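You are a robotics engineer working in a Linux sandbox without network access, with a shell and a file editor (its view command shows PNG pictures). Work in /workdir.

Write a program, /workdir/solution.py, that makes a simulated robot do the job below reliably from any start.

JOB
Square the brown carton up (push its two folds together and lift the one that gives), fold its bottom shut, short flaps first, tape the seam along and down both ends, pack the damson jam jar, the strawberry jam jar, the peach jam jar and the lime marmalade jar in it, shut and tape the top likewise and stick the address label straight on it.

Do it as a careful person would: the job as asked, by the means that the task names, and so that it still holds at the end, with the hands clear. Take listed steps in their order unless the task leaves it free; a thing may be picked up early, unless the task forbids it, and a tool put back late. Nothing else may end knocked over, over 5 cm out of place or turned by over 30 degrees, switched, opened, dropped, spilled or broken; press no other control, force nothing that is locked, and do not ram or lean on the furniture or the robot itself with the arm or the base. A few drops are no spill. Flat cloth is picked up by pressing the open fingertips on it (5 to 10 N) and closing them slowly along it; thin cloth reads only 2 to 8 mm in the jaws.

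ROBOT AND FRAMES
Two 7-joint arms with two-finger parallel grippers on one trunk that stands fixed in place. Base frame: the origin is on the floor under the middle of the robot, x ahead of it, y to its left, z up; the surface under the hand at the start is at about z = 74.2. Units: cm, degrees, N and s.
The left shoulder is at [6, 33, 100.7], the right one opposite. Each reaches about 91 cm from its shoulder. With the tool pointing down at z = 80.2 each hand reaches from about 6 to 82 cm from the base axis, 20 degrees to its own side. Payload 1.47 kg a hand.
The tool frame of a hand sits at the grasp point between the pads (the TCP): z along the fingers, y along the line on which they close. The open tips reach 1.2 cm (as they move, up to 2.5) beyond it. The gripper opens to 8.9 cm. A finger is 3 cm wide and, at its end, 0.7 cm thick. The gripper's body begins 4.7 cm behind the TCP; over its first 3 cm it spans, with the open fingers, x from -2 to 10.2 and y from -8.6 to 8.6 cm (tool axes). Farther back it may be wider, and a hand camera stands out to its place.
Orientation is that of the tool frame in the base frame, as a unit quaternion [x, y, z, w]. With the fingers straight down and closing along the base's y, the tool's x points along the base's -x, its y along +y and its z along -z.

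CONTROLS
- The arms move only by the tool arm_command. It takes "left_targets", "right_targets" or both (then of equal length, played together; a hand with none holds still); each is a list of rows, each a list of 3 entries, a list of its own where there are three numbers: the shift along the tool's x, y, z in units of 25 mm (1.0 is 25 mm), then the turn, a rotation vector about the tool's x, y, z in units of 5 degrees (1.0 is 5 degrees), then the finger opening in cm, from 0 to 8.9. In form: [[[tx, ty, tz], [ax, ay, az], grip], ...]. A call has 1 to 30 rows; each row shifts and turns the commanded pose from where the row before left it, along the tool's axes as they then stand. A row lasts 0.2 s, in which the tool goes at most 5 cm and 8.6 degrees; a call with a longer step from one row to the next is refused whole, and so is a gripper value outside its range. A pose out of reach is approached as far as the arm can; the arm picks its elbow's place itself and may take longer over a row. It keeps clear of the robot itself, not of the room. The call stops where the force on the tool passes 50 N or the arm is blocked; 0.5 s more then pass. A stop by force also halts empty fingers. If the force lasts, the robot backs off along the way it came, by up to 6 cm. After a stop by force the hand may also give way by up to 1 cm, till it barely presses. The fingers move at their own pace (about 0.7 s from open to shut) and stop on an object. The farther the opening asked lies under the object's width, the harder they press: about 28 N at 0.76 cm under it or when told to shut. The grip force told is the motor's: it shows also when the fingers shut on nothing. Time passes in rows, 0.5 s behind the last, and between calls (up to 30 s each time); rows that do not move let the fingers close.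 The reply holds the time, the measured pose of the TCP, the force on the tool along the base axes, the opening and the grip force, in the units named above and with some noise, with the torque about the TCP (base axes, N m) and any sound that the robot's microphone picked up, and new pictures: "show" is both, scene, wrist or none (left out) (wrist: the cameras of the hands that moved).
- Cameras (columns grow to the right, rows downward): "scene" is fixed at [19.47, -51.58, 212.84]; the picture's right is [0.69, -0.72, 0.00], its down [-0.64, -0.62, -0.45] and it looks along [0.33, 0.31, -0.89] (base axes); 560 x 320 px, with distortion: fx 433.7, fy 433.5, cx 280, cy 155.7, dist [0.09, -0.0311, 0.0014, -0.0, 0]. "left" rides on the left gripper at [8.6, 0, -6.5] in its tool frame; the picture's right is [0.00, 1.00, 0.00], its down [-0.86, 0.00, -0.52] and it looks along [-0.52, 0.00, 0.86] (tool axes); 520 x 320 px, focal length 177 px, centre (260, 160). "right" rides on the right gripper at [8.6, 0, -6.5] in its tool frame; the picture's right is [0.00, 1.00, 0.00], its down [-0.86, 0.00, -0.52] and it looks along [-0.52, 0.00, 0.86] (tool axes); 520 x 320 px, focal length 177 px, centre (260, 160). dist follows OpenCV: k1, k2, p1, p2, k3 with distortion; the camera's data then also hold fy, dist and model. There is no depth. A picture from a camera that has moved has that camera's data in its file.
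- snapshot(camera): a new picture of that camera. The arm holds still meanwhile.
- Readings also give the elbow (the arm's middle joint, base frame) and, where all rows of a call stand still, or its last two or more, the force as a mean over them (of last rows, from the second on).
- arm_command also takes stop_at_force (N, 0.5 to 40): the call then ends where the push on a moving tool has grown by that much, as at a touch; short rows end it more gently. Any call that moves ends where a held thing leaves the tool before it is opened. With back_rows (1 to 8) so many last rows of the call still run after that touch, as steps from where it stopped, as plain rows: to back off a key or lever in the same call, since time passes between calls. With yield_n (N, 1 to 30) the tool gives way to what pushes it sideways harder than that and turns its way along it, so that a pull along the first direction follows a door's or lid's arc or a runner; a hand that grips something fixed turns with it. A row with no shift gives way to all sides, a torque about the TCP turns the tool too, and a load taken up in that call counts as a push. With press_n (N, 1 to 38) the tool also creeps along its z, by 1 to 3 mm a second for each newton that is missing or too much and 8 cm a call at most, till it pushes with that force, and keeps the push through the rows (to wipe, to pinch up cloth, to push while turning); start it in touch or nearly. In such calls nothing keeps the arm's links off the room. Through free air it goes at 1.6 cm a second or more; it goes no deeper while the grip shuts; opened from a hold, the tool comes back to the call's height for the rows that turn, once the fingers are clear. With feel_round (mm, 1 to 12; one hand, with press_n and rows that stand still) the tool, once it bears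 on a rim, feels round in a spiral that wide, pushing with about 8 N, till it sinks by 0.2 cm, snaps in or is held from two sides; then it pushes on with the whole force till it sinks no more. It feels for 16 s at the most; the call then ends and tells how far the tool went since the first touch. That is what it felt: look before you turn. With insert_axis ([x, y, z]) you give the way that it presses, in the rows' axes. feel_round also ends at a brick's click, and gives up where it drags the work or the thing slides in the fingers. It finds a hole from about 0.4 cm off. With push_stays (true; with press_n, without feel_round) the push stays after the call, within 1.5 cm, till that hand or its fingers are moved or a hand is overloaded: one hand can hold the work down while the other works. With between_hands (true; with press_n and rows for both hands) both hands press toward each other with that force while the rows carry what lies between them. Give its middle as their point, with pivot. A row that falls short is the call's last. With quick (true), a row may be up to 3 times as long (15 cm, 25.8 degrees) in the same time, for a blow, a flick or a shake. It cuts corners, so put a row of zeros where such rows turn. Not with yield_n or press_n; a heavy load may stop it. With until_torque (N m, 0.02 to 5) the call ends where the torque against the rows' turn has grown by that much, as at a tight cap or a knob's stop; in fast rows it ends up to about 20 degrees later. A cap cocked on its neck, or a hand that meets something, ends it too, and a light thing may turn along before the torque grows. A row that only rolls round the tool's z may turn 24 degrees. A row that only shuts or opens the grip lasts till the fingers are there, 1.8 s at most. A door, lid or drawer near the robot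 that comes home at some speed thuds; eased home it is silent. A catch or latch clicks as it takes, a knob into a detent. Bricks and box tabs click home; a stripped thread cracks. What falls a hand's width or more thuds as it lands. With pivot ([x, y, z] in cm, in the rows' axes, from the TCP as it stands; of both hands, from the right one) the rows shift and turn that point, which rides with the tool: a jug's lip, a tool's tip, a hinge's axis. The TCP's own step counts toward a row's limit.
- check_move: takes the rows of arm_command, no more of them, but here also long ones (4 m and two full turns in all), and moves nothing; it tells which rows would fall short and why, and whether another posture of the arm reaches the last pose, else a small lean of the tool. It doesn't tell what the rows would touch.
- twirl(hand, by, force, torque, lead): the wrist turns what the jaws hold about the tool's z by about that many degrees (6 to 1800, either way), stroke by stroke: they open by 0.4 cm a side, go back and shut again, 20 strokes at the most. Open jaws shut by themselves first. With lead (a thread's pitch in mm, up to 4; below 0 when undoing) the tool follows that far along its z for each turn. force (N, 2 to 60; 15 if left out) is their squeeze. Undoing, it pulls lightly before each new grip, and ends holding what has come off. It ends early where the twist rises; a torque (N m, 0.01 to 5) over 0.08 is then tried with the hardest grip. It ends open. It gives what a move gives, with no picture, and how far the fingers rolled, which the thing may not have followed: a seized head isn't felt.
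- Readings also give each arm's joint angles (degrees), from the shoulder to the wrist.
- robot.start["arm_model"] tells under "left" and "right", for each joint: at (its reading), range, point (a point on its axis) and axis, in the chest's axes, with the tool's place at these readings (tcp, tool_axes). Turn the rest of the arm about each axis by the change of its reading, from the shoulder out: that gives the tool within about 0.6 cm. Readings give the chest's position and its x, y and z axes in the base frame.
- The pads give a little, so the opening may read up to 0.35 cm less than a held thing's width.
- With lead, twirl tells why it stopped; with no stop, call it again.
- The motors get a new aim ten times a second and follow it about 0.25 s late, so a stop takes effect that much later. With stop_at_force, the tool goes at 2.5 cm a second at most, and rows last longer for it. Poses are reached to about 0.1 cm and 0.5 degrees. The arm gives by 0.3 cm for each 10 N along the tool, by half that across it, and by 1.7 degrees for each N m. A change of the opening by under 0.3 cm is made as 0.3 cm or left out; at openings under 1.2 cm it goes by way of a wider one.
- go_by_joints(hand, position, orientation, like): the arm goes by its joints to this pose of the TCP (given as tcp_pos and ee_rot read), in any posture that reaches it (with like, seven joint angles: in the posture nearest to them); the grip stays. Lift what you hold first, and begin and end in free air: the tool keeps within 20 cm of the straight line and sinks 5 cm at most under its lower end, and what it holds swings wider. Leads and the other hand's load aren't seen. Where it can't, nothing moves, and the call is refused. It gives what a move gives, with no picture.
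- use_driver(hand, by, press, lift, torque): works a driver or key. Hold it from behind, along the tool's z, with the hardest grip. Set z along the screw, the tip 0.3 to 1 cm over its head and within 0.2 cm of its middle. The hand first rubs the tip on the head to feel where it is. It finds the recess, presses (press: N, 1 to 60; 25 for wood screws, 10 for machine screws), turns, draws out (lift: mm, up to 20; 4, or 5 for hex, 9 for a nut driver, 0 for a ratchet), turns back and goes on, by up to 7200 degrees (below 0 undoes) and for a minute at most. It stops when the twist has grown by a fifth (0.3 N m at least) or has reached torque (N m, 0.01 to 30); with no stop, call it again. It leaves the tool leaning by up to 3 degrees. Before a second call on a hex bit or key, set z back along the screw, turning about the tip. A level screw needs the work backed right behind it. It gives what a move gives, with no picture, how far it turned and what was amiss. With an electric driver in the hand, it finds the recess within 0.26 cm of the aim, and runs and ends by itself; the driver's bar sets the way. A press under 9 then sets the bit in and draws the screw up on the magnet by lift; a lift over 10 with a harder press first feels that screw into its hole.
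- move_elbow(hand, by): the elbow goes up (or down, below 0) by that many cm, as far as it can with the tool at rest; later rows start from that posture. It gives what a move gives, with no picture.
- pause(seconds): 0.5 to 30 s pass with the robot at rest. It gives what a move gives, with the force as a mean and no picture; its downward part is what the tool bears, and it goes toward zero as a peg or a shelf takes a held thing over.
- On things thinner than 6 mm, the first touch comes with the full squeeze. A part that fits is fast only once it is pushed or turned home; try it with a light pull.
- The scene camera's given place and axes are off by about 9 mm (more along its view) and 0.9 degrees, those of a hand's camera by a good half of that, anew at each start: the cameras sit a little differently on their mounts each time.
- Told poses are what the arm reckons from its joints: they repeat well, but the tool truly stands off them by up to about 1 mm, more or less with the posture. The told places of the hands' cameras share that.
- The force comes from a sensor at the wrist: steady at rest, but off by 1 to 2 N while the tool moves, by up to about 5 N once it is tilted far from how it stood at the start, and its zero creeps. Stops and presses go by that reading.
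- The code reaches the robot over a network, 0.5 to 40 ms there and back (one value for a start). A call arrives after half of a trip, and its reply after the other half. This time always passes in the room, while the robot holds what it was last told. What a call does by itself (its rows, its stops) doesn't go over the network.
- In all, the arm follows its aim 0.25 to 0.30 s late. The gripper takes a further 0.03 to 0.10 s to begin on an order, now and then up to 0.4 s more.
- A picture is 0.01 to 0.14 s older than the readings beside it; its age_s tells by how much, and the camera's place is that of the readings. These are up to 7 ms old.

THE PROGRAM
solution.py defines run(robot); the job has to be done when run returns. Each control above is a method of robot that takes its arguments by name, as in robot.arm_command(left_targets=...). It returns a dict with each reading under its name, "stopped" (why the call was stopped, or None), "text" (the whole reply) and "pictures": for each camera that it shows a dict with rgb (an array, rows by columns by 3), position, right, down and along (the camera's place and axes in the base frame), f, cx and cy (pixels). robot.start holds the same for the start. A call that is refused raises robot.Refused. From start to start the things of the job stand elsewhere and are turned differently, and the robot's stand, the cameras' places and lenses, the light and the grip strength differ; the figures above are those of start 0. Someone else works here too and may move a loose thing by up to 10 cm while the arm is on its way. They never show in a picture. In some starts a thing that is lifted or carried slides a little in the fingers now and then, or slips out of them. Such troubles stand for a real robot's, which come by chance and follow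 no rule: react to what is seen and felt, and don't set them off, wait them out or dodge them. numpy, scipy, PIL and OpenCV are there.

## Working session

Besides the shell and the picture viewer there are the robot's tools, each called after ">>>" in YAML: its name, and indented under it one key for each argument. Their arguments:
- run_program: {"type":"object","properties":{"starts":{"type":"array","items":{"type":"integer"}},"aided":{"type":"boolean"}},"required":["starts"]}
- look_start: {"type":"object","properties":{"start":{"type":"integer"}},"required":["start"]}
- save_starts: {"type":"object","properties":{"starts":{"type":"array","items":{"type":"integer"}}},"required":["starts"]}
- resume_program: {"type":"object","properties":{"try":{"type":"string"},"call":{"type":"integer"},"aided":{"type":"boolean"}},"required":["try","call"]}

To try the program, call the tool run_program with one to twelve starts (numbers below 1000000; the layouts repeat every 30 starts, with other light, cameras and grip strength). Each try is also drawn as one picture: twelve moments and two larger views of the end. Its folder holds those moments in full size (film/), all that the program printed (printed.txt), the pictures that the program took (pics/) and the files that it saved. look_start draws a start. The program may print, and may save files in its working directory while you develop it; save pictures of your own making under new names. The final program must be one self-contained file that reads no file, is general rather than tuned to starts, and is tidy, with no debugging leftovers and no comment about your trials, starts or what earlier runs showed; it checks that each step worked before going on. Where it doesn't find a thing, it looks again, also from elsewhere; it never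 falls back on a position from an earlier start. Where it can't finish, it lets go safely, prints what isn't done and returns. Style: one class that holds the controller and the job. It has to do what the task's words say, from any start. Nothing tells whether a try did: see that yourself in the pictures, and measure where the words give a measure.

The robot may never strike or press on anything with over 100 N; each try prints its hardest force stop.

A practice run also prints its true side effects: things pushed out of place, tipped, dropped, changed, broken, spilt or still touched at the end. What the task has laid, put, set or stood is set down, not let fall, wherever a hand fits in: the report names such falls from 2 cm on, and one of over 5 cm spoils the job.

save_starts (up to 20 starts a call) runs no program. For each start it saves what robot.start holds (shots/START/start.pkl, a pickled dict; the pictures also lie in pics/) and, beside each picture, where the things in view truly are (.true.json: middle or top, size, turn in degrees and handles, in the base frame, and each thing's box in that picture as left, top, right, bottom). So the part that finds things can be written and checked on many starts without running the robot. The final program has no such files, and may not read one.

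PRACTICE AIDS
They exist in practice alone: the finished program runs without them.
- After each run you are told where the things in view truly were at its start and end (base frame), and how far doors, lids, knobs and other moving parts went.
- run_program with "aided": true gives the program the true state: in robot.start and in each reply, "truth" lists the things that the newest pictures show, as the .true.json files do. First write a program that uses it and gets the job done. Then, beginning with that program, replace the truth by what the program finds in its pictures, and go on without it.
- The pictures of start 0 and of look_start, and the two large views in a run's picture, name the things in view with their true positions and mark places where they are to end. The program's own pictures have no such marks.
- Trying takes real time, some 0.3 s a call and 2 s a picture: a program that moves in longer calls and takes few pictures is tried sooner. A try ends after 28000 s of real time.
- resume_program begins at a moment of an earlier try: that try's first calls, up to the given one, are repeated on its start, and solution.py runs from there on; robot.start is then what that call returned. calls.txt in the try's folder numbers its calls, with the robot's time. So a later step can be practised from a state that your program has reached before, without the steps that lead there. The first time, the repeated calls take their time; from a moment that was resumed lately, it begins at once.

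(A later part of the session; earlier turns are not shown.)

```bash
cd /workdir && wc -l dev/p*.py && cat dev/p0_head.py dev/p0_shapes.py dev/p1_motion.py
```

```text
  140 dev/p0_head.py
  173 dev/p0_shapes.py
  207 dev/p1_motion.py
  300 dev/p2_vision.py
  352 dev/p3_box.py
  185 dev/p4_tape.py
  121 dev/p5_jars.py
  107 dev/p6_label.py
  125 dev/p7_run.py
 1710 total
"""Square up a flat carton, tape its bottom, pack four jars, tape its top and stick the label on.

Units are cm, degrees and N in the robot's base frame. A pose is (TCP position, tool axes, finger opening).
The carton's frame: u runs along its length from its left end to its right end, v across it away from the
robot; s, t and h are distances along u, v and upward from the middle of its walls.
"""
import contextlib
import functools
import itertools
import re

import cv2
import numpy as np
from scipy.ndimage import binary_fill_holes
from scipy.optimize import approx_fprime, least_squares
from scipy.spatial.transform import Rotation

X, Y, Z = np.eye(3)
HANDS = ('left', 'right')
SIDE = {'left': 1, 'right': -1}

# The robot.
SHOULDER = {'left': np.array([6, 33, 100.7]), 'right': np.array([6, -33, 100.7])}
CAMERA_PLACE, CAMERA_TILT = np.array([8.6, 0, -6.5]), -31
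WRIST_LENGTH = 24.7
ARM_GIVE, WRIST_GIVE = 0.05, 2.8e-4  # cm for each N, and radians for each N cm
DOWN = np.diag([1.0, -1.0, -1.0])  # fingers down, camera on the far side
REST = {'left': np.array([38.0, 36, 112]), 'right': np.array([46.0, -36, 114])}
ELBOW_UP = [0, -10, 0, 110, 0, 80, 0]
ELBOW_FOR_TAPING = [-32, 10, 3, 100, 0, 60, -30]
WRIST_ROLLED = [-15, 3, 20, 105, 38, 25, 88]
LEFT_POSTURE = {'pinching': [-25, 25, 65, 125, 15, -10, -24], 'pressing': [45, 35, 3, 92, 45, -5, -50],
                'anchoring': [40, 40, -15, 95, 95, 42, -32]}
ELBOW_WIDE = {'left': [-30, 70, 75, 120, 0, -40, -65], 'right': [-75, 65, 70, 130, 0, -5, -75]}

# The carton. Heights are from the middle of its walls.
HALF_LENGTH, HALF_WIDTH, FLAP, CARD = 10.0, 7.0, 7.0, 0.38
SHORT_HINGE, LONG_HINGE, LID = 4.2, 4.58, 4.96
FLAT_HALF_LENGTH = 17.2
ROLL = -70  # how far from upright the hands are rolled when they begin a quarter turn of the carton
MAT_TOP = 74.2
MIDDLE_HEIGHT = {'flat': 0.55, 'lying': 7.38, 'on flaps': 11.58, 'upright': 4.96}

# The tape gun, from the middle of its outline: along it toward the roller, and across it toward the roll.
GUN_GRIP, GUN_ROLLER, GUN_ROLL = np.array([-5.2, -1.74, 0.25]), np.array([14.1, -5.0, 0]), np.array([4.1, 0.95, 0])
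GUN_HEIGHT, GUN_LEAN, GUN_SAG, ROLLER_RADIUS, EDGE_RADIUS = 76.9, 42, 46.5, 1.2, 1.55
ROLLER_AT_WALL = HALF_LENGTH + CARD + ROLLER_RADIUS
GUN_WAY = ((14.6, 4, 3), (11.6, -6, 3), (11.6, 0, 3), (9.3, 1.2, 18), (2.5, 1.2, 18), (-8.8, 1.2, 48), (-11.6, 0, 54),
           (-11.6, -6.8, 54))  # the roller's s, its height over the lid, and the handle's tilt

JARS = ('damson jam jar', 'strawberry jam jar', 'peach jam jar', 'lime marmalade jar')
JAR_RADIUS, LID_RADIUS, JAR_HEIGHT, JAR_GRIP_HEIGHT, TABLE_TOP = 2.5, 2.0, 6.2, 4.7, 74.0
JAR_SLOTS = ((-3.9, 2.9, 22), (3.9, 2.9, 22), (-3.9, -2.9, 0), (3.9, -2.9, 0))  # s, t, and the hand's tilt

# The label: how far its stripe is from its near end, how deep it is gripped, and by what angle it droops from the fingers.
LABEL_HALF_SIZE, LABEL_HEIGHT, LABEL_STRIPE, LABEL_GRIP, LABEL_DROOP = np.array([5.7, 4.6, 0]), 81.5, 4.5, 1.5, 6
MAT_HALF_SIZE = np.array([16, 22, 0])

GOOD_FIT = 0.88

# Ranges of hue, each with a least saturation, chroma and brightness.
COLOURS = {'card': [(12, 52, 0, 0.115, 0), (28, 70, 0, 0.08, 0.93)], 'mat': [(114, 190, 0.2, 0, 0.12)],
           'red': [(-15, 15, 0.45, 0.1, 0), (-20, 8, 0.2, 0, 0.9)],
           'damson jam jar': [(255, 335, 0.33, 0, 0.12), (255, 335, 0.2, 0, 0.65)],
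           'strawberry jam jar': [(-15, 10, 0.36, 0, 0.12), (-15, 8, 0.2, 0, 0.75)],
           'peach jam jar': [(11, 27, 0.25, 0, 0.4), (27, 32.5, 0.5, 0, 0.38), (22, 32.5, 0.74, 0, 0.2), (32.5, 42, 0.5, 0, 0.93)],
           'lime marmalade jar': [(58, 120, 0.33, 0, 0.28), (70, 130, 0.14, 0, 0.6), (75, 118, 0.45, 0, 0.12)]}


def sin(degrees):
    return np.sin(np.radians(degrees))


def cos(degrees):
    return np.cos(np.radians(degrees))


def unit(vector):
    return np.asarray(vector, float) / np.linalg.norm(vector)


def heading(degrees):
    return np.array([cos(degrees), sin(degrees), 0.0])


def bearing(vector):
    return np.degrees(np.arctan2(vector[1], vector[0]))


def turned(axis, degrees):
    return cv2.Rodrigues(unit(axis) * np.radians(degrees))[0]


def turn_vector(matrix):
    return np.degrees(cv2.Rodrigues(matrix)[0].ravel())


def tool_axes(fingers, camera):
    """Tool axes with the fingers along one direction and the camera's side toward another."""
    z = unit(fingers)
    x = unit(camera - z * (camera @ z))
    return np.column_stack([x, np.cross(z, x), z])


def leaning(toward, tilt, camera):
    """Tool axes with the fingers down and the wrist leaning toward a level direction."""
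    return tool_axes(-sin(tilt) * unit(toward) - cos(tilt) * Z, camera)


def finger_reach(opening):
    """How far the fingertips stand beyond the TCP."""
    return 1.2 + 1.3 * np.sqrt(max(0.0, 1 - (opening / 8.9) ** 2.2))


def by_tips(tips, axes, opening=0.0):
    return tips - finger_reach(opening) * axes[:, 2], axes, opening


def moved(pose, shift):
    return (pose[0] + shift, *pose[1:])


def swing_and_twist(hand, axes):
    """Tool axes as a swing of the fingers from straight down and a twist about them, within the wrist's range."""
    across = np.cross(-Z, axes[:, 2])
    size = np.linalg.norm(across)
    swing = across / size * np.arctan2(size, -axes[2, 2]) if size > 1e-9 else np.zeros(3)
    rest = DOWN @ cv2.Rodrigues(swing)[0].T @ axes
    twist = bearing(rest[:, 0])
    return swing, twist + 360 * SIDE[hand] * (twist * SIDE[hand] < -172)


def reach_left_over(hand, pose):
    """How much farther the arm could stretch at this pose."""
    arm = pose[0] - WRIST_LENGTH * pose[1][:, 2] - SHOULDER[hand]
    along = unit(arm) @ pose[1][:, 2]
    return np.sqrt(64.9 ** 2 - (7.6 * along) ** 2) + 7.6 * np.sqrt(1 - along ** 2) - np.linalg.norm(arm)



# A solid is a set of points that stands for its convex hull, and a shape is a list of solids.

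def block(middle, half, axes=np.eye(3)):
    return middle + (np.array(list(itertools.product((-1, 1), repeat=3))) * half) @ axes.T


def drum(middle, radius, half_height):
    return np.array([middle + radius * heading(a) + z * Z for a in range(0, 360, 10) for z in (-half_height, half_height)])


def placed(shape, place, axes):
    return [place + solid @ axes.T for solid in shape]


def carton_shape(stance, skew, leans):
    """The carton about its middle, with its end walls `skew` out of square.

    `leans` tells, for its bottom and its top, how far the short flaps, the near and the far long flap lean in.
    """
    if stance == 'flat':
        return [block(-0.1 * Z, [FLAT_HALF_LENGTH, LONG_HINGE + FLAP, 0.45])]
    shape = []
    for out, apart, half, hinge, which in ((X, HALF_LENGTH, HALF_WIDTH, SHORT_HINGE, 0), (-X, HALF_LENGTH, HALF_WIDTH, SHORT_HINGE, 0),
                                           (-Y, HALF_WIDTH, HALF_LENGTH, LONG_HINGE, 1), (Y, HALF_WIDTH, HALF_LENGTH, LONG_HINGE, 2)):
        along = np.cross(Z, out)
        shape.append(block((apart + CARD / 2) * out, [half + CARD, CARD / 2, LONG_HINGE], np.column_stack([along, out, Z])))
        for end, lean in zip((-Z, Z), leans[:, which]):
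            flap, face = cos(lean) * end - sin(lean) * out, sin(lean) * end + cos(lean) * out
            shape.append(block(apart * out + hinge * end + FLAP / 2 * flap + CARD / 2 * face, [half, CARD / 2, FLAP / 2],
                               np.column_stack([along, face, flap])))
    turn = turned(X, {'upright': 0, 'lying': 90, 'on flaps': 180}[stance])
    return placed(shape, np.zeros(3), turn @ np.column_stack([X, sin(skew) * X + cos(skew) * Y, Z]))


def gun_shape():
    """The red parts of the tape gun: the core of its roll and its handle."""
    return [drum(GUN_ROLL + 2.6 * Z, 3.7, 0.05), block([-9.2, GUN_GRIP[1], GUN_GRIP[2]], [6.1, 1.05, 1.4])]


def hand_shape(opening):
    """The two fingers, their links, and then the rest of the hand."""
    return ([block([0, side * (opening / 2 + 0.8), finger_reach(opening) - 3], [1.9, 1.3, 3.5]) for side in (-1, 1)]
            + [block([0, side * (opening / 4 + 4), -4.5], [2.2, 2.6, 2.2]) for side in (-1, 1)]
            + [block([0, 0, -16], [5, 6, 11.5]), block([8, 0, -7.5], [3, 5, 2.5])])


def hand_outline(opening):
    """Points on the outside of a hand and its wrist."""
    tip, links = finger_reach(opening), 5 + 3.6 * opening / 8.9
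    parts = [((-1.5, 1.5), (opening / 2 + 0.7,), (tip,)), ((-1.5, 1.5), (opening / 2 + 1.2,), tip - np.arange(1.5, 6, 1.5)),
             ((-1.8, 1.8), (links,), (-4.3, -6)), ((-2.3, 2.3), (0, 2.6, 5.2), (-4.7,)), ((-6,), (2,), (-9, -12)),
             ((-3.8, 0, 3.8), (0, 4), (-9, -12, -15)), ((7, 10.2), (0, 2.3, 4.5), (-5.5, -9)),
             ((-4.8, 0, 4.8), (0, 4.5), (-18, -21, -24, -27))]
    return np.array([(x, side * y, z) for part in parts for x, y, z in itertools.product(*part) for side in (-1, 1)])


def project(view, points):
    local = (points - view['place']) @ view['axes']
    return view['centre'] + view['f'] * local[..., :2] / np.maximum(local[..., 2:], 0.5)


def rays(view, pixels):
    return np.insert((pixels - view['centre']) / view['f'], 2, 1, axis=-1) @ view['axes'].T


def on_level(view, pixels, height):
    """Where the rays through some pixels meet a level plane."""
    along = rays(view, pixels)
    return view['place'] + along * (height - view['place'][2]) / np.minimum(along[..., 2:], -1e-3)


def drawn(view, shape):
    """How much of each pixel a shape covers."""
    rows, columns = view['hsv'].shape[:2]
    canvas = np.zeros((2 * rows, 2 * columns), np.uint8)
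    for solid in shape:
        if ((solid - view['place']) @ view['axes'][:, 2]).max() > 1:
            cv2.fillConvexPoly(canvas, cv2.convexHull(np.int32(32 * project(view, solid) - 8)), 255, shift=4)
    return cv2.resize(canvas, (columns, rows), interpolation=cv2.INTER_AREA).astype(np.float32) / 255


def coloured(view, colour):
    hue, saturation, value = cv2.split(view['hsv'])
    return np.any([((hue - first) % 360 < last - first) & (saturation >= palest) & (saturation * value >= chroma) & (value > least)
                   for first, last, palest, chroma, least in COLOURS[colour]], axis=0)


def colourless(view):
    return (view['hsv'][..., 1] < 0.24) & (view['hsv'][..., 2] > 0.12)


def whitening(pixels):
    """The factors for red, green and blue that make most of some pixels grey, leaving out the darkest and the brightest."""
    pixels = pixels[(pixels.min(-1) > 0.1) & (pixels.max(-1) < 0.95)]
    return np.float32(np.median(pixels.mean(1, keepdims=True) / pixels, axis=0))


def grown(mask, pixels):
    return cv2.dilate(mask.astype(np.uint8), np.ones((2 * pixels + 1,) * 2, np.uint8)) > 0


def patches(mask, least):
    """The pixels of each connected patch of a mask, the largest first."""
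    _, labels, stats, _ = cv2.connectedComponentsWithStats(grown(~grown(~mask, 1), 1).astype(np.uint8))
    order = [index for index in 1 + np.argsort(-stats[1:, 4]) if stats[index, 4] >= least]
    return [np.argwhere(labels == index)[:, ::-1] + 0.5 for index in order]


def corrected(view, error):
    """A view with its camera shifted along, and turned about, its own axes."""
    return {**view, 'place': view['place'] + view['axes'] @ error[:3],
            'axes': view['axes'] @ cv2.Rodrigues(np.radians(error[3:]))[0]}


def mount_errors(views):
    """How the hands' cameras must sit on their mounts for the rays to the same spots in different views to meet."""
    def gaps(one, other, pixels, other_pixels):
        base = unit(other['place'] - one['place'])
        a, b = (along / np.linalg.norm(along, axis=1, keepdims=True) for along in (rays(one, pixels), rays(other, other_pixels)))
        across_a, across_b = np.cross(base, a), np.cross(base, b)
        return one['f'] * (across_a * b).sum(1) / np.sqrt((across_a ** 2 + across_b ** 2).sum(1))

    def misfit(errors):
        true = [corrected(view, errors[:6] if view['hand'] == 'left' else errors[6:]) for view in views]
        return np.concatenate([gaps(true[i], true[j], a, b) for i, j, a, b in pairs] + [0.5 * errors])

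    finder, pairs = cv2.SIFT_create(contrastThreshold=0.01, enable_precise_upscale=True), []
    spots = [finder.detectAndCompute(np.uint8(255 * view['rgb'].mean(2)), np.uint8(view['clear'])) for view in views]
    for i, j in itertools.combinations(range(len(views)), 2):
        alike = [spots[i][0][best.queryIdx].pt + spots[j][0][best.trainIdx].pt
                 for best, second in cv2.BFMatcher().knnMatch(spots[i][1], spots[j][1], k=2)
                 if best.distance < 0.75 * second.distance]
        if len(alike) >= 8 and np.linalg.norm(views[i]['place'] - views[j]['place']) > 5:
            a, b = np.hsplit(np.array(alike) + 0.5, 2)
            near = abs(gaps(views[i], views[j], a, b)) < 8
            pairs.append((i, j, a[near], b[near]))
    errors = np.zeros(12)
    for scale in (2, 0.3):
        errors = least_squares(misfit, errors, loss='cauchy', f_scale=scale).x
    return {'left': errors[:6], 'right': errors[6:]}


def fit(targets, model, guess, spread, blurs=(12, 5, 2)):
    """The values with which a model's outlines lie best on what pictures show, and how well they agree (0 to 1).

    A target is (pixels that show the thing, pixels that count); the model gives a drawing for each target.
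    `spread` says how far the values may be from the guess, in cm or degrees.
    """
    def misfit(values, blur):
        parts = [cv2.resize((drawing - seen) * counts, None, fx=1.5 / blur, fy=1.5 / blur, interpolation=cv2.INTER_AREA)
                 for drawing, (seen, counts) in zip(model(values), targets)]
        parts = [cv2.GaussianBlur(part, (0, 0), 1.5).ravel() for part in parts]
        return np.r_[np.concatenate(parts) * np.sqrt(blur), (values - guess) / spread]

    best = np.array(guess, float)
    for blur in blurs:
        steps = np.eye(len(best)) * 0.2 * np.sqrt(blur)
        for _ in range(6):
            slopes = np.column_stack([(misfit(best + step, blur) - misfit(best - step, blur)) / (2 * step.max())
                                      for step in steps])
            change = np.linalg.lstsq(slopes, -misfit(best, blur), rcond=None)[0]
            best += change
            if np.abs(change).max() < 0.02 * blur:
                break
    both = either = 0
    for drawing, (seen, counts) in zip(model(best), targets):
        inside = drawing > 0.5
        near = grown(inside, 1 + int(0.1 * np.sqrt(inside.sum()))) & counts
        both += (inside & seen & counts).sum()
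        either += max(((inside | seen) & near).sum(), 0.4 * inside.sum(), 30)
    return best, both / either



class Trouble(Exception):
    """A step did not work."""


class Refusal(Trouble):
    """The robot refused a call."""


class Slipped(Trouble):
    """What a hand carried has left it."""


class CartonPacker:
    def __init__(self, robot):
        self.robot = robot
        self.reading = dict(robot.start)
        self.aim = {hand: (*self.pose(hand), 0.0 if self.reading[hand + '_finger_force'] > 10
                           else min(8.9, self.opening(hand))) for hand in HANDS}
        self.camera_error = self.white = None
        self.held = self.taken_at = self.mat = self.label = self.gun = self.gun_home = self.roller = self.gun_axes = None
        self.middle, self.u, self.v, self.skew, self.leans = np.zeros(3), -Y, X, 0, np.zeros((2, 3))
        self.stance, self.possible_stances = 'flat', set()
        self.label_in_hand = self.label_laid = False
        self.jars, self.lifted, self.packed, self.failed_grasps, self.sounds = {}, set(), {}, [], ''

    # ---------------------------------------------------------------- readings and motion

    def call(self, control, **arguments):
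        try:
            reply = getattr(self.robot, control)(**arguments)
        except self.robot.Refused as refusal:
            raise Refusal(f'the robot refused a move ({refusal})') from None
        self.reading.update(reply)
        self.sounds += reply.get('heard') or ''
        return reply

    def pose(self, hand):
        return (np.array(self.reading[hand + '_tcp_pos'], float),
                Rotation.from_quat(self.reading[hand + '_ee_rot']).as_matrix())

    def opening(self, hand):
        return self.reading[hand + '_gripper_width']

    def force(self, hand):
        return np.array(self.reading[hand + '_contact_force'], float)

    def tips(self, hand):
        position, axes = self.pose(hand)
        return position + finger_reach(min(8.9, self.opening(hand))) * axes[:, 2]

    def path(self, ways, step, turn, rows, on):
        """The poses, row by row, that take each hand through its waypoints."""
        paths = {hand: [self.aim[hand] if on else (*self.pose(hand), self.aim[hand][2])] for hand in ways}
        for index in range(max(map(len, ways.values()))):
            legs, count = {}, rows
            for hand, way in ways.items():
                start, given = paths[hand][-1], (*way[min(index, len(way) - 1)], None, None)
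                end = [old if new is None else new for old, new in zip(start, given)]
                (swing0, twist0), (swing1, twist1) = (swing_and_twist(hand, pose[1]) for pose in (start, end))
                degrees = np.degrees(np.linalg.norm(swing1 - swing0)) + abs(twist1 - twist0)
                if degrees < 40:
                    degrees = 1.05 * np.linalg.norm(turn_vector(start[1].T @ end[1]))
                count = max(count, int(np.ceil(max(np.linalg.norm(end[0] - start[0]) / step, degrees / turn))))
                legs[hand] = np.r_[start[0], swing0, twist0], np.r_[end[0], swing1, twist1], end[2]
            for hand, (first, last, opening) in legs.items():
                for row in np.linspace(first, last, count + 1)[1:]:
                    paths[hand].append((row[:3], cv2.Rodrigues(row[3:6])[0] @ DOWN @ turned(Z, row[6]), opening))
        return paths

    @staticmethod
    def rows_of(path):
        return [[(axes.T @ (end - start) / 2.5).tolist(), (turn_vector(axes.T @ end_axes) / 5).tolist(), float(opening)]
                for (start, axes, _), (end, end_axes, opening) in zip(path, path[1:])]

    def move(self, left=None, right=None, step=4.5, turn=8.4, rows=1, hold=0, on=False, must=True, **options):
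        """Take the hands through poses; a part left out or None stays. Tells whether they got there untouched.

        The way starts from the measured pose, or with `on` from the last aim, which keeps a push as it is.
        Without `must`, it is no trouble if a hand stops short.
        """
        ways = {hand: way if isinstance(way, list) else [way]
                for hand, way in zip(HANDS, (left, right)) if way is not None}
        paths = {hand: path + path[-1:] * hold for hand, path in self.path(ways, step, turn, rows, on).items()}
        while min(map(len, paths.values())) > 1:
            parts = {hand: path[:31] for hand, path in paths.items()}
            reply = self.call('arm_command', **{hand + '_targets': self.rows_of(part) for hand, part in parts.items()},
                              **options)
            stop, short = reply['stopped'] or '', 'out of reach' in reply['text']
            self.aim.update({hand: part[-1] for hand, part in parts.items()})
            for hand in HANDS if stop else parts if short or 'press_n' in options else ():
                self.aim[hand] = (*self.pose(hand), self.aim[hand][2])
            self.check_hold()
            if 'left the tool' in stop:
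                row = int(re.search(r'row (\d+)', stop).group(1))
                paths = self.path({hand: path[row:] for hand, path in paths.items()}, step, turn, 1, False)
            elif stop or short:
                self.need(not (must and short), 'a hand could not reach its place')
                self.need(not must or 'stop_at_force' in options, 'a hand met something in its way')
                return False
            else:
                paths = {hand: path[30:] for hand, path in paths.items()}
        return True

    def shift(self, hand, by, **options):
        start = self.aim[hand] if options.get('on') else self.pose(hand)
        return self.move(**{hand: (start[0] + by,)}, **options)

    def grip(self, hand, opening):
        self.move(**{hand: (None, None, opening)}, on=True)
        return self.opening(hand)

    def bear(self, hand, push, free, travel=2.0):
        """Feel ahead till the hand pushes with a force and nothing sideways, by the reading `free` of no touch."""
        start, size = self.aim[hand][0], np.linalg.norm(push)
        for _ in range(14):
            felt, fingers = free - self.force(hand), self.aim[hand][1][:, 2]
            missing = push - felt
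            if np.linalg.norm(missing) < max(1.0, 0.15 * size):
                return True
            if np.linalg.norm(self.pose(hand)[0] - start) > travel:
                break
            step = 0.06 * missing - 0.035 * fingers * (fingers @ missing)
            if felt @ push < size:
                step = 0.4 * push / size
            self.shift(hand, step / max(1, np.linalg.norm(step) / 0.7), step=0.5, hold=1, on=True, must=False)
        return felt @ push > 0.6 * size ** 2

    @staticmethod
    def raised(hand, pose, height):
        """A pose brought to a height, and drawn toward the shoulder as far as the arm's length asks."""
        pose = (np.r_[pose[0][:2], height], *pose[1:])
        while reach_left_over(hand, pose) < 2.5:
            pose = moved(pose, unit((SHOULDER[hand] - pose[0]) * [1, 1, 0]))
        return pose

    def rise(self, hand, height):
        if self.pose(hand)[0][2] < height - 1:
            self.move(**{hand: self.raised(hand, self.pose(hand), height)}, must=False)

    def tool_at(self, hand, angles):
        """Where the tool would be with the arm's joints at these angles."""
        model = self.robot.start['arm_model'][hand]
        position, axes = np.array(model['tcp']), np.transpose(model['tool_axes'])
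        for at, point, axis, angle in list(zip(model['at'], model['point'], model['axis'], angles))[::-1]:
            turn = turned(axis, angle - at)
            position, axes = point + turn @ (position - point), turn @ axes
        return position + self.reading['chest position'], axes

    def angles_after(self, hand, angles, poses):
        """The joint angles with which the arm ends a way, given that it always turns its joints as little as it can."""
        def miss(angles):
            position, axes = self.tool_at(hand, angles)
            return np.r_[pose[0] - position, turn_vector(pose[1] @ axes.T)]

        for pose in poses:
            for _ in range(2):
                slopes = approx_fprime(angles, miss, 0.01)
                angles = angles - slopes.T @ np.linalg.solve(slopes @ slopes.T + 1e-5 * np.eye(6), miss(angles))
        return angles

    def bend_toward(self, hand, like):
        """Lead the tool along the way that it would go if the joints turned evenly to some angles, but not low.

        The wrist's bend changes last: to pass through straight while the forearm rolls would end in another posture.
        """
        for joints in (np.arange(7) != 5, np.arange(7) == 5):
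            for parts in (3, 2, 1):
                now = np.array(self.reading[hand + '_joint angles'])
                way = [self.tool_at(hand, angles) for angles in np.linspace(now, now + joints * (like - now) / parts, 4)[1:]]
                self.move(**{hand: [(np.r_[position[:2], max(position[2], 105)], axes) for position, axes in way]}, must=False)

    def go_by_joints(self, hand, pose, like):
        reply = self.call('go_by_joints', hand=hand, position=pose[0].tolist(), like=list(like),
                          orientation=Rotation.from_matrix(pose[1]).as_quat().tolist())
        self.aim[hand] = (*self.pose(hand), self.aim[hand][2])
        self.check_hold()
        self.need(not reply['stopped'], 'a hand met something in its way')

    def go(self, hand, pose, like):
        """Take a hand through free air to a pose, in the arm's posture that is nearest to some joint angles."""
        self.rise(hand, 107)
        try:
            self.go_by_joints(hand, pose, like)
        except Refusal:
            self.bend_toward(hand, like)
            self.move(**{hand: pose[:2]})

    def carries(self, hand):
        return self.held[1] if self.held and self.held[0] == hand else None

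    def check_hold(self):
        """Notice when the fingers have shut on nothing, although they should carry a thing."""
        if self.held and self.opening(self.held[0]) < 1:
            name, self.held = self.held[1], None
            raise Slipped(f'the {name} slipped out of the fingers')

    def rest(self, hand):
        self.go(hand, (REST[hand], DOWN), ELBOW_UP)

    def need(self, condition, trouble):
        if not condition:
            raise Trouble(trouble)

    def mark(self, tag, *values):
        pass
```

```bash
cd /workdir && cat dev/p2_vision.py
```

```text
    # ---------------------------------------------------------------- seeing

    def view(self, hand, picture=None):
        """A hand camera's picture with its true place, and with the pixels that no hand or arm hides."""
        picture = picture or self.call('snapshot', camera=hand)['pictures'][hand]
        rgb = cv2.GaussianBlur(picture['rgb'].astype(np.float32) / 255, (0, 0), 0.7)
        view = corrected({'hand': hand, 'rgb': rgb, 'hsv': cv2.cvtColor(rgb * self.white[hand], cv2.COLOR_RGB2HSV), 'f': picture['f'],
                          'place': np.array(picture['position']), 'centre': np.array([picture['cx'], picture['cy']]),
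                          'axes': np.column_stack([picture[axis] for axis in ('right', 'down', 'along')])},
                         self.camera_error[hand])
        other = HANDS[hand == 'left']
        position, axes = self.pose(other)
        forearm = np.vstack([block(joint, 6) for joint in (position - WRIST_LENGTH * axes[:, 2],
                                                           np.array(self.reading[other + '_elbow']))])
        hidden = (placed(hand_shape(min(8.9, self.opening(hand)))[:4], *self.pose(hand))
                  + placed(hand_shape(min(8.9, self.opening(other))), position, axes) + [forearm])
        if self.carries(hand) in JARS:
            hidden += placed([drum(1.5 * Z, 3.2, 4)], *self.pose(hand))
        return {**view, 'clear': drawn(view, hidden) == 0}

    @staticmethod
    def camera_at(hand, target, offset, down=-X):
        """The pose of an open hand whose camera sees a target well clear of the fingers, from as near an offset as it can."""
        place = target + offset
        while True:
            axes = tool_axes(target - place, down) @ turned(Y, 15 + CAMERA_TILT) @ turned(Z, 180)
            pose = place - axes @ CAMERA_PLACE, axes, 8.9
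            spare = reach_left_over(hand, pose)
            if 2.5 < spare < 42:
                return pose
            place = place + unit(SHOULDER[hand] + 10 * Z - place) * (1 if spare < 20 else -1)

    def look(self, hand, target, offset, down=-X):
        self.move(**{hand: self.camera_at(hand, target, offset, down)[:2 if self.carries(hand) else 3]})
        return self.view(hand)

    def survey(self):
        """Look over the table from several places: find the mat and the jars, and calibrate the hands' cameras."""
        self.camera_error = {hand: np.zeros(6) for hand in HANDS}
        self.white = {hand: whitening(self.robot.start['pictures'][hand]['rgb'] / 255) for hand in HANDS}
        views = [self.view(hand, self.robot.start['pictures'][hand]) for hand in HANDS]
        for hand in HANDS:
            self.rest(hand)
        for target in ([62, -22, MAT_TOP], [55, -40, MAT_TOP], [55, 0, MAT_TOP]):
            views.append(self.look('right', np.array(target), [-3, 0, 48]))
            self.mat = self.fit_mat(views[-1])
            if self.mat is not None:
                break
        self.need(self.mat is not None, 'the packing mat is not to be seen')
        overview, targets = len(views) - 1, {'left': self.mat + 33 * Y, 'right': self.mat - 17 * Y}
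        for offset, twist in (((-5, 4, 29), 60), ((-24, 5, 27), -5), ((-7, 0, 40), -10)):
            for hand, target in targets.items():
                self.go(hand, self.camera_at(hand, target, np.multiply(offset, [1, SIDE[hand], 1]),
                                             -heading(SIDE[hand] * twist)), ELBOW_UP)
            views += [self.view(hand) for hand in HANDS]
        views = self.calibrated(views)
        self.mat = self.fit_mat(views[overview])
        self.mark('mat', self.mat)
        self.set_carton(self.mat, -Y, 'flat')
        self.gun = self.fit_gun(views[-1])
        for view in views[-4::2]:
            self.label = self.fit_label(view, LABEL_HEIGHT) or self.label
            self.note_jars(view)
        for hand in HANDS:
            self.rest(hand)

    def calibrated(self, views):
        """Set the cameras' errors and tints from the first views, and give these views as they truly are."""
        self.camera_error = mount_errors(views)
        self.mark('calibrated', *self.camera_error.values())
        for hand in HANDS:
            self.white[hand] = whitening(np.vstack([view['rgb'][self.bare_table(view)] for view in views if view['hand'] == hand]))
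        return [{**corrected(view, self.camera_error[view['hand']]),
                 'hsv': cv2.cvtColor(view['rgb'] * self.white[view['hand']], cv2.COLOR_RGB2HSV)} for view in views]

    def bare_table(self, view):
        """The pixels that show the grey table beside the mat."""
        table, mat = (drawn(view, [block(self.mat, half)]) > 0 for half in ([16, 50, 0], MAT_HALF_SIZE + 2))
        return table & ~mat & view['clear'] & colourless(view)

    @staticmethod
    def fit_mat(view):
        """The middle of the green mat; or None."""
        green = [on_level(view, patch, MAT_TOP) for patch in patches(coloured(view, 'mat'), 300)]
        if not green or len(green[0]) < 1000:
            return None
        points = np.vstack([part for part in green if np.linalg.norm(part.mean(0) - green[0].mean(0)) < 45])
        covered = grown(coloured(view, 'card') | coloured(view, 'red'), 2)
        values, _ = fit([(coloured(view, 'mat'), view['clear'] & ~covered)],
                        lambda values: [drawn(view, [block(np.r_[values, MAT_TOP], MAT_HALF_SIZE)])],
                        np.percentile(points[:, :2], [0.5, 99.5], axis=0).mean(0), [5, 5])
        return np.r_[values, MAT_TOP]

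    def on_table(self, point):
        return abs(point[0] - self.mat[0]) < 19 and -45 < point[1] - self.mat[1] < 56

    def near_mat(self, point):
        return abs(point[0] - self.mat[0]) < 18 and abs(point[1] - self.mat[1]) < 28

    def card_in(self, view):
        """The pixels that show card, and those that tell whether they do."""
        card = grown(~grown(~coloured(view, 'card'), 1), 1)
        card = ~grown(~grown(card, 3), 3)
        counts = view['clear'] & (card | ~binary_fill_holes(card))
        if self.gun:
            counts = counts & (drawn(view, placed([drum(GUN_ROLL, 6, 3)], self.gun[0], turned(Z, self.gun[1]))) == 0)
        return card, counts

    def free_end(self, stance):
        """Whether it is the bottom (0) or the top (1) whose flaps can be handled."""
        return int(stance == 'upright' or (stance == 'lying' and self.leans[0].min() > 70))

    def fit_carton(self, views, stance, any_flaps):
        """How well the carton, standing so, fits some pictures, and then its middle, direction, skew and free flaps' leans."""
        def outline(values):
            leans = self.leans.copy()
            leans[self.free_end(stance)] = np.clip(values[4:], -110, 90)
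            shape = placed(carton_shape(stance, values[3], leans), np.r_[values[:2], height], turned(Z, values[2]))
            return [drawn(view, shape) for view in views]

        height, targets = MAT_TOP + MIDDLE_HEIGHT[stance], [self.card_in(view) for view in views]
        may_skew = stance in ('flat', 'on flaps') and self.leans[0].min() < 30
        places = [np.r_[self.middle[:2], bearing(self.u)]]
        for patch in patches(np.all(targets[0], axis=0), 1500)[:3]:
            points = on_level(views[0], patch, height + (0 if stance == 'flat' else LID))
            place, size, angle = cv2.minAreaRect(points[:, :2].astype(np.float32))
            turn = (angle + 90 * (size[1] > size[0]) - bearing(self.u) + 90) % 180 - 90
            if self.near_mat(place):
                places += [np.r_[place, bearing(self.u) + more] for more in (turn, 0)]
        flaps = self.leans[self.free_end(stance)]
        guesses = [flaps] + [[flaps[0], 0, 0], [flaps[0], 45, 45]] * any_flaps
        spread = np.r_[9, 9, 30, 10 if may_skew else 0.3, [0.1 + 40 * any_flaps] * 3]
        best = 0, stance, None
        for place in places:
            for guess in guesses:
                values, agreement = fit(targets, outline, np.r_[place, 0, guess], spread)
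                self.mark('carton fit', stance, values, agreement)
                if agreement > best[0] and self.near_mat(values):
                    best = agreement, stance, values
            if best[0] > GOOD_FIT:
                break
        return best

    def find_carton(self, beside_left=False, any_flaps=False):
        """Look where the carton is, in which of the stances that it may have, and on request how its flaps lean.

        From above alone, leaning flaps look like a shift of the carton; so they are looked at from its end too.
        """
        for aside in (0, 0, 8 * Z - 6 * X, 8 * Z - 10 * Y):
            offset = {'flat': -2 * X + 32 * Z, 'lying': -17 * X + 27 * Z, 'on flaps': -3 * X + 35 * Z,
                      'upright': -1 * X + 41 * Z}[self.stance]
            offset, down = (8 * self.u - 4 * self.v + 28 * Z, -self.v) if beside_left else (offset, -X)
            views = [self.look('right', self.middle, offset + aside, down)]
            if any_flaps:
                views.append(self.look('left', self.middle + 3 * Z, 20 * Z - 28 * self.u + aside, -self.u))
                self.rest('left')
            agreement, stance, values = max((self.fit_carton(views, stance, any_flaps) for stance in self.possible_stances),
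                                            key=lambda one: one[0])
            if agreement > GOOD_FIT - 0.03 * any_flaps:
                before = self.middle
                self.set_carton(values, heading(values[2]), stance)
                if np.linalg.norm(self.middle - before) < 6:
                    self.skew, self.possible_stances = values[3], {stance}
                    if any_flaps:
                        self.free_flaps()[:] = 90 if min(values[5:]) > 70 else np.clip(values[4:], -110, 90)
                    return views[0]
        self.need(False, 'the carton is not to be seen as it should stand')

    def fit_gun(self, view):
        """The middle and the direction of the tape gun where it lies; or None."""
        def outline(values):
            return [drawn(view, placed(gun_shape(), np.r_[values[:2], GUN_HEIGHT], turned(Z, values[2])))]

        red = coloured(view, 'red')
        parts = [on_level(view, patch, GUN_HEIGHT + 2).mean(0) for patch in patches(red & view['clear'], 150)[:5]]
        found = []
        for core, handle in itertools.permutations(parts, 2):
            if 8 < np.linalg.norm(core - handle) < 16 and self.on_table(core):
                yaw = bearing(core - handle) - 11
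                guess = np.r_[(core - turned(Z, yaw) @ GUN_ROLL)[:2], yaw]
                found.append(fit([(red, view['clear'])], outline, guess, [3, 3, 20], (5, 2)))
        values, agreement = max(found, key=lambda one: one[1], default=(None, 0))
        self.mark('gun fit', values, agreement)
        return (np.r_[values[:2], GUN_HEIGHT], values[2]) if agreement > 0.7 else None

    def find_gun(self):
        place = self.gun[0] if self.gun else self.mat - 32 * Y
        for offset in ([-6, 0, 32], [-6, 0, 32], [-10, 0, 45], [-10, 15, 45], [-10, -15, 45]):
            found = self.fit_gun(self.look('right', place, offset))
            if found and np.linalg.norm(found[0] - place) < 6:
                self.gun = found
                return
            place = found[0] if found else place
        self.need(False, 'the tape gun is not to be seen')

    def find_gun_in_hand(self):
        """Look how the gun hangs between the fingers, and so where its roller is. Tells whether it is well held."""
        view, (position, axes) = self.view('right'), self.pose('right')

        def in_hand(sag, along, deeper):
            turn = turned(Y, -sag) @ DOWN
            return turn @ ([along, 0, deeper] - GUN_GRIP), turn

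        def outline(values):
            return [drawn(view, placed(placed(gun_shape()[:1], *in_hand(*values)), position, axes))]

        counts = view['clear'] & ~grown(drawn(view, placed(placed(gun_shape()[1:], *in_hand(GUN_SAG, 0, 0)), position, axes)) > 0, 8)
        values, agreement = fit([(coloured(view, 'red'), counts)], outline, [GUN_SAG, 0, 0], [10, 2, 0.3])
        self.mark('gun in hand', values, agreement)
        place, turn = in_hand(*values)
        self.gun_axes, self.roller = turn @ DOWN, place + turn @ GUN_ROLLER
        return agreement > 0.8 and abs(values[0] - GUN_SAG) < 10 and abs(values[1]) < 2.5

    def fit_jar(self, view, name):
        """The middle of a jar that stands upright on the table, in full view but for the label's overhang; or None."""
        def outline(values):
            """The lid has the jar's colour, and the glass under it may have."""
            lid = drum(np.r_[values, TABLE_TOP + JAR_HEIGHT - 0.5], LID_RADIUS, 0.5)
            jar = drum(np.r_[values, TABLE_TOP + JAR_HEIGHT / 2], LID_RADIUS, JAR_HEIGHT / 2)
            return [np.maximum(drawn(view, [lid]), drawn(view, [jar]) * (0.3 + 0.5 * seen))]

        seen, counts, found = coloured(view, name), view['clear'], []
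        hidden = ~np.pad(counts[1:-1, 1:-1], 1)
        if self.label:
            counts = counts & (drawn(view, [block(self.label[0], LABEL_HALF_SIZE + 0.2, turned(Z, self.label[1]))]) == 0)
        for patch in patches(seen & counts, 60)[:6]:
            guess = on_level(view, patch, TABLE_TOP + 0.8 * JAR_HEIGHT).mean(0)
            at_carton = all(abs([self.u, self.v] @ (guess - self.middle)) < [HALF_LENGTH + 2, HALF_WIDTH + 2])
            if self.on_table(guess) and not at_carton and not (self.gun and np.linalg.norm(guess - self.gun[0]) < 16):
                values, agreement = fit([(seen, counts)], outline, guess[:2], [2, 2], (5, 2))
                inside = outline(values)[0] > 0.5
                if (inside & hidden).sum() < 0.01 * inside.sum():
                    found.append((agreement * grown(inside, 3)[tuple(np.int32(patch).T[::-1])].mean(), values))
        agreement, values = max(found, key=lambda one: one[0], default=(0, None))
        self.mark('fit ' + name, values, agreement)
        return np.r_[values, TABLE_TOP + JAR_HEIGHT / 2] if agreement > 0.7 else None

    def note_jars(self, view):
        for name in JARS:
            place = None if name in self.packed else self.fit_jar(view, name)
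            if place is not None:
                self.jars[name] = place

    def jar_in_carton(self, view, name):
        """Where in the carton (s, t) a disc as large as a lid shows a jar's colour more vividly than all round it; or None."""
        grid = np.stack(np.meshgrid(np.arange(-55, 56), np.arange(-40, 41)), axis=-1) / 5
        pixels = np.float32(project(view, self.at(grid[..., :1], grid[..., 1:], JAR_HEIGHT - SHORT_HINGE)) - 0.5)
        chroma = np.float32(coloured(view, name) * view['clear'] * view['hsv'][..., 1] * view['hsv'][..., 2])
        radius = np.linalg.norm(grid[25:-25, 40:-40], axis=-1)
        disc, ring = (cv2.filter2D(cv2.remap(chroma, pixels, None, cv2.INTER_LINEAR), -1, area / area.sum())
                      for area in (radius < LID_RADIUS - 0.3, (radius > LID_RADIUS + 0.3) & (radius < 3)))
        contrast = (disc - ring) / (disc + 0.1) * (abs(grid) < [HALF_LENGTH - 2, HALF_WIDTH - 2]).all(-1)
        self.mark('lid ' + name, grid.reshape(-1, 2)[contrast.argmax()], contrast.max())
        return grid.reshape(-1, 2)[contrast.argmax()] if contrast.max() > 0.55 else None

    def look_into_carton(self, any_flaps=False):
        """Find the open carton, and note where in it the jars are."""
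        view = self.find_carton(any_flaps=any_flaps)
        for name in self.lifted - set(map(self.carries, HANDS)):
            place = self.jar_in_carton(view, name)
            if place is not None:
                self.packed[name] = place
                self.jars.pop(name, None)

    @staticmethod
    def stripes(view, height):
        """The middle and the crosswise direction of each red patch on a level that could be the label's stripe."""
        found = []
        for patch in patches(grown(coloured(view, 'red'), 2), 80)[:8]:
            points = on_level(view, patch, height)[:, :2]
            variances, directions = np.linalg.eigh(np.cov(points.T))
            width, length = np.sqrt(12 * np.abs(variances))
            if 5 < length < 11 and width < 3.5:
                found.append(np.r_[points.mean(0), (bearing(directions[:, 0]) + 90) % 180 - 90])
        return found

    def fit_label(self, view, height):
        """The middle and the direction of the label, lying level; or None."""
        def outline(values):
            return [drawn(view, [block(np.r_[values[:2], height], LABEL_HALF_SIZE, turned(Z, values[2]))])]

        found, value = [], view['hsv'][..., 2]
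        for guess in filter(self.on_table, self.stripes(view, height)):
            paper = colourless(view) & (value > 0.62 * np.percentile(value[outline(guess)[0] > 0], 80))
            printed = drawn(view, [block(np.r_[guess[:2], height], LABEL_HALF_SIZE - [1.2, 0.8, 0], turned(Z, guess[2]))])
            found.append(fit([(paper | (printed > 0), view['clear'])], outline, guess, [1.5, 1.5, 6], (3, 1.5)))
        values, agreement = max(found, key=lambda one: one[1], default=(None, 0))
        self.mark('label fit', values, agreement)
        return (np.r_[values[:2], height], values[2]) if agreement > 0.7 else None

    def shows_tape(self, view, stations):
        """Whether the carton's colour is much deeper at each of these places (s, h) on the seam than beside it."""
        def depth(s, t, h):
            column, row = project(view, self.at(s, t, h))
            return cv2.getRectSubPix(view['hsv'][..., 1], (3, 3), (column, row)).mean()

        more = [min(depth(s, t, h) for t in (-0.5, 0.5)) - min(depth(s, t, h) for t in (-5.2, 5.2)) for s, h in stations]
        self.mark('tape', np.array(more))
        return min(more) > 0.08
```

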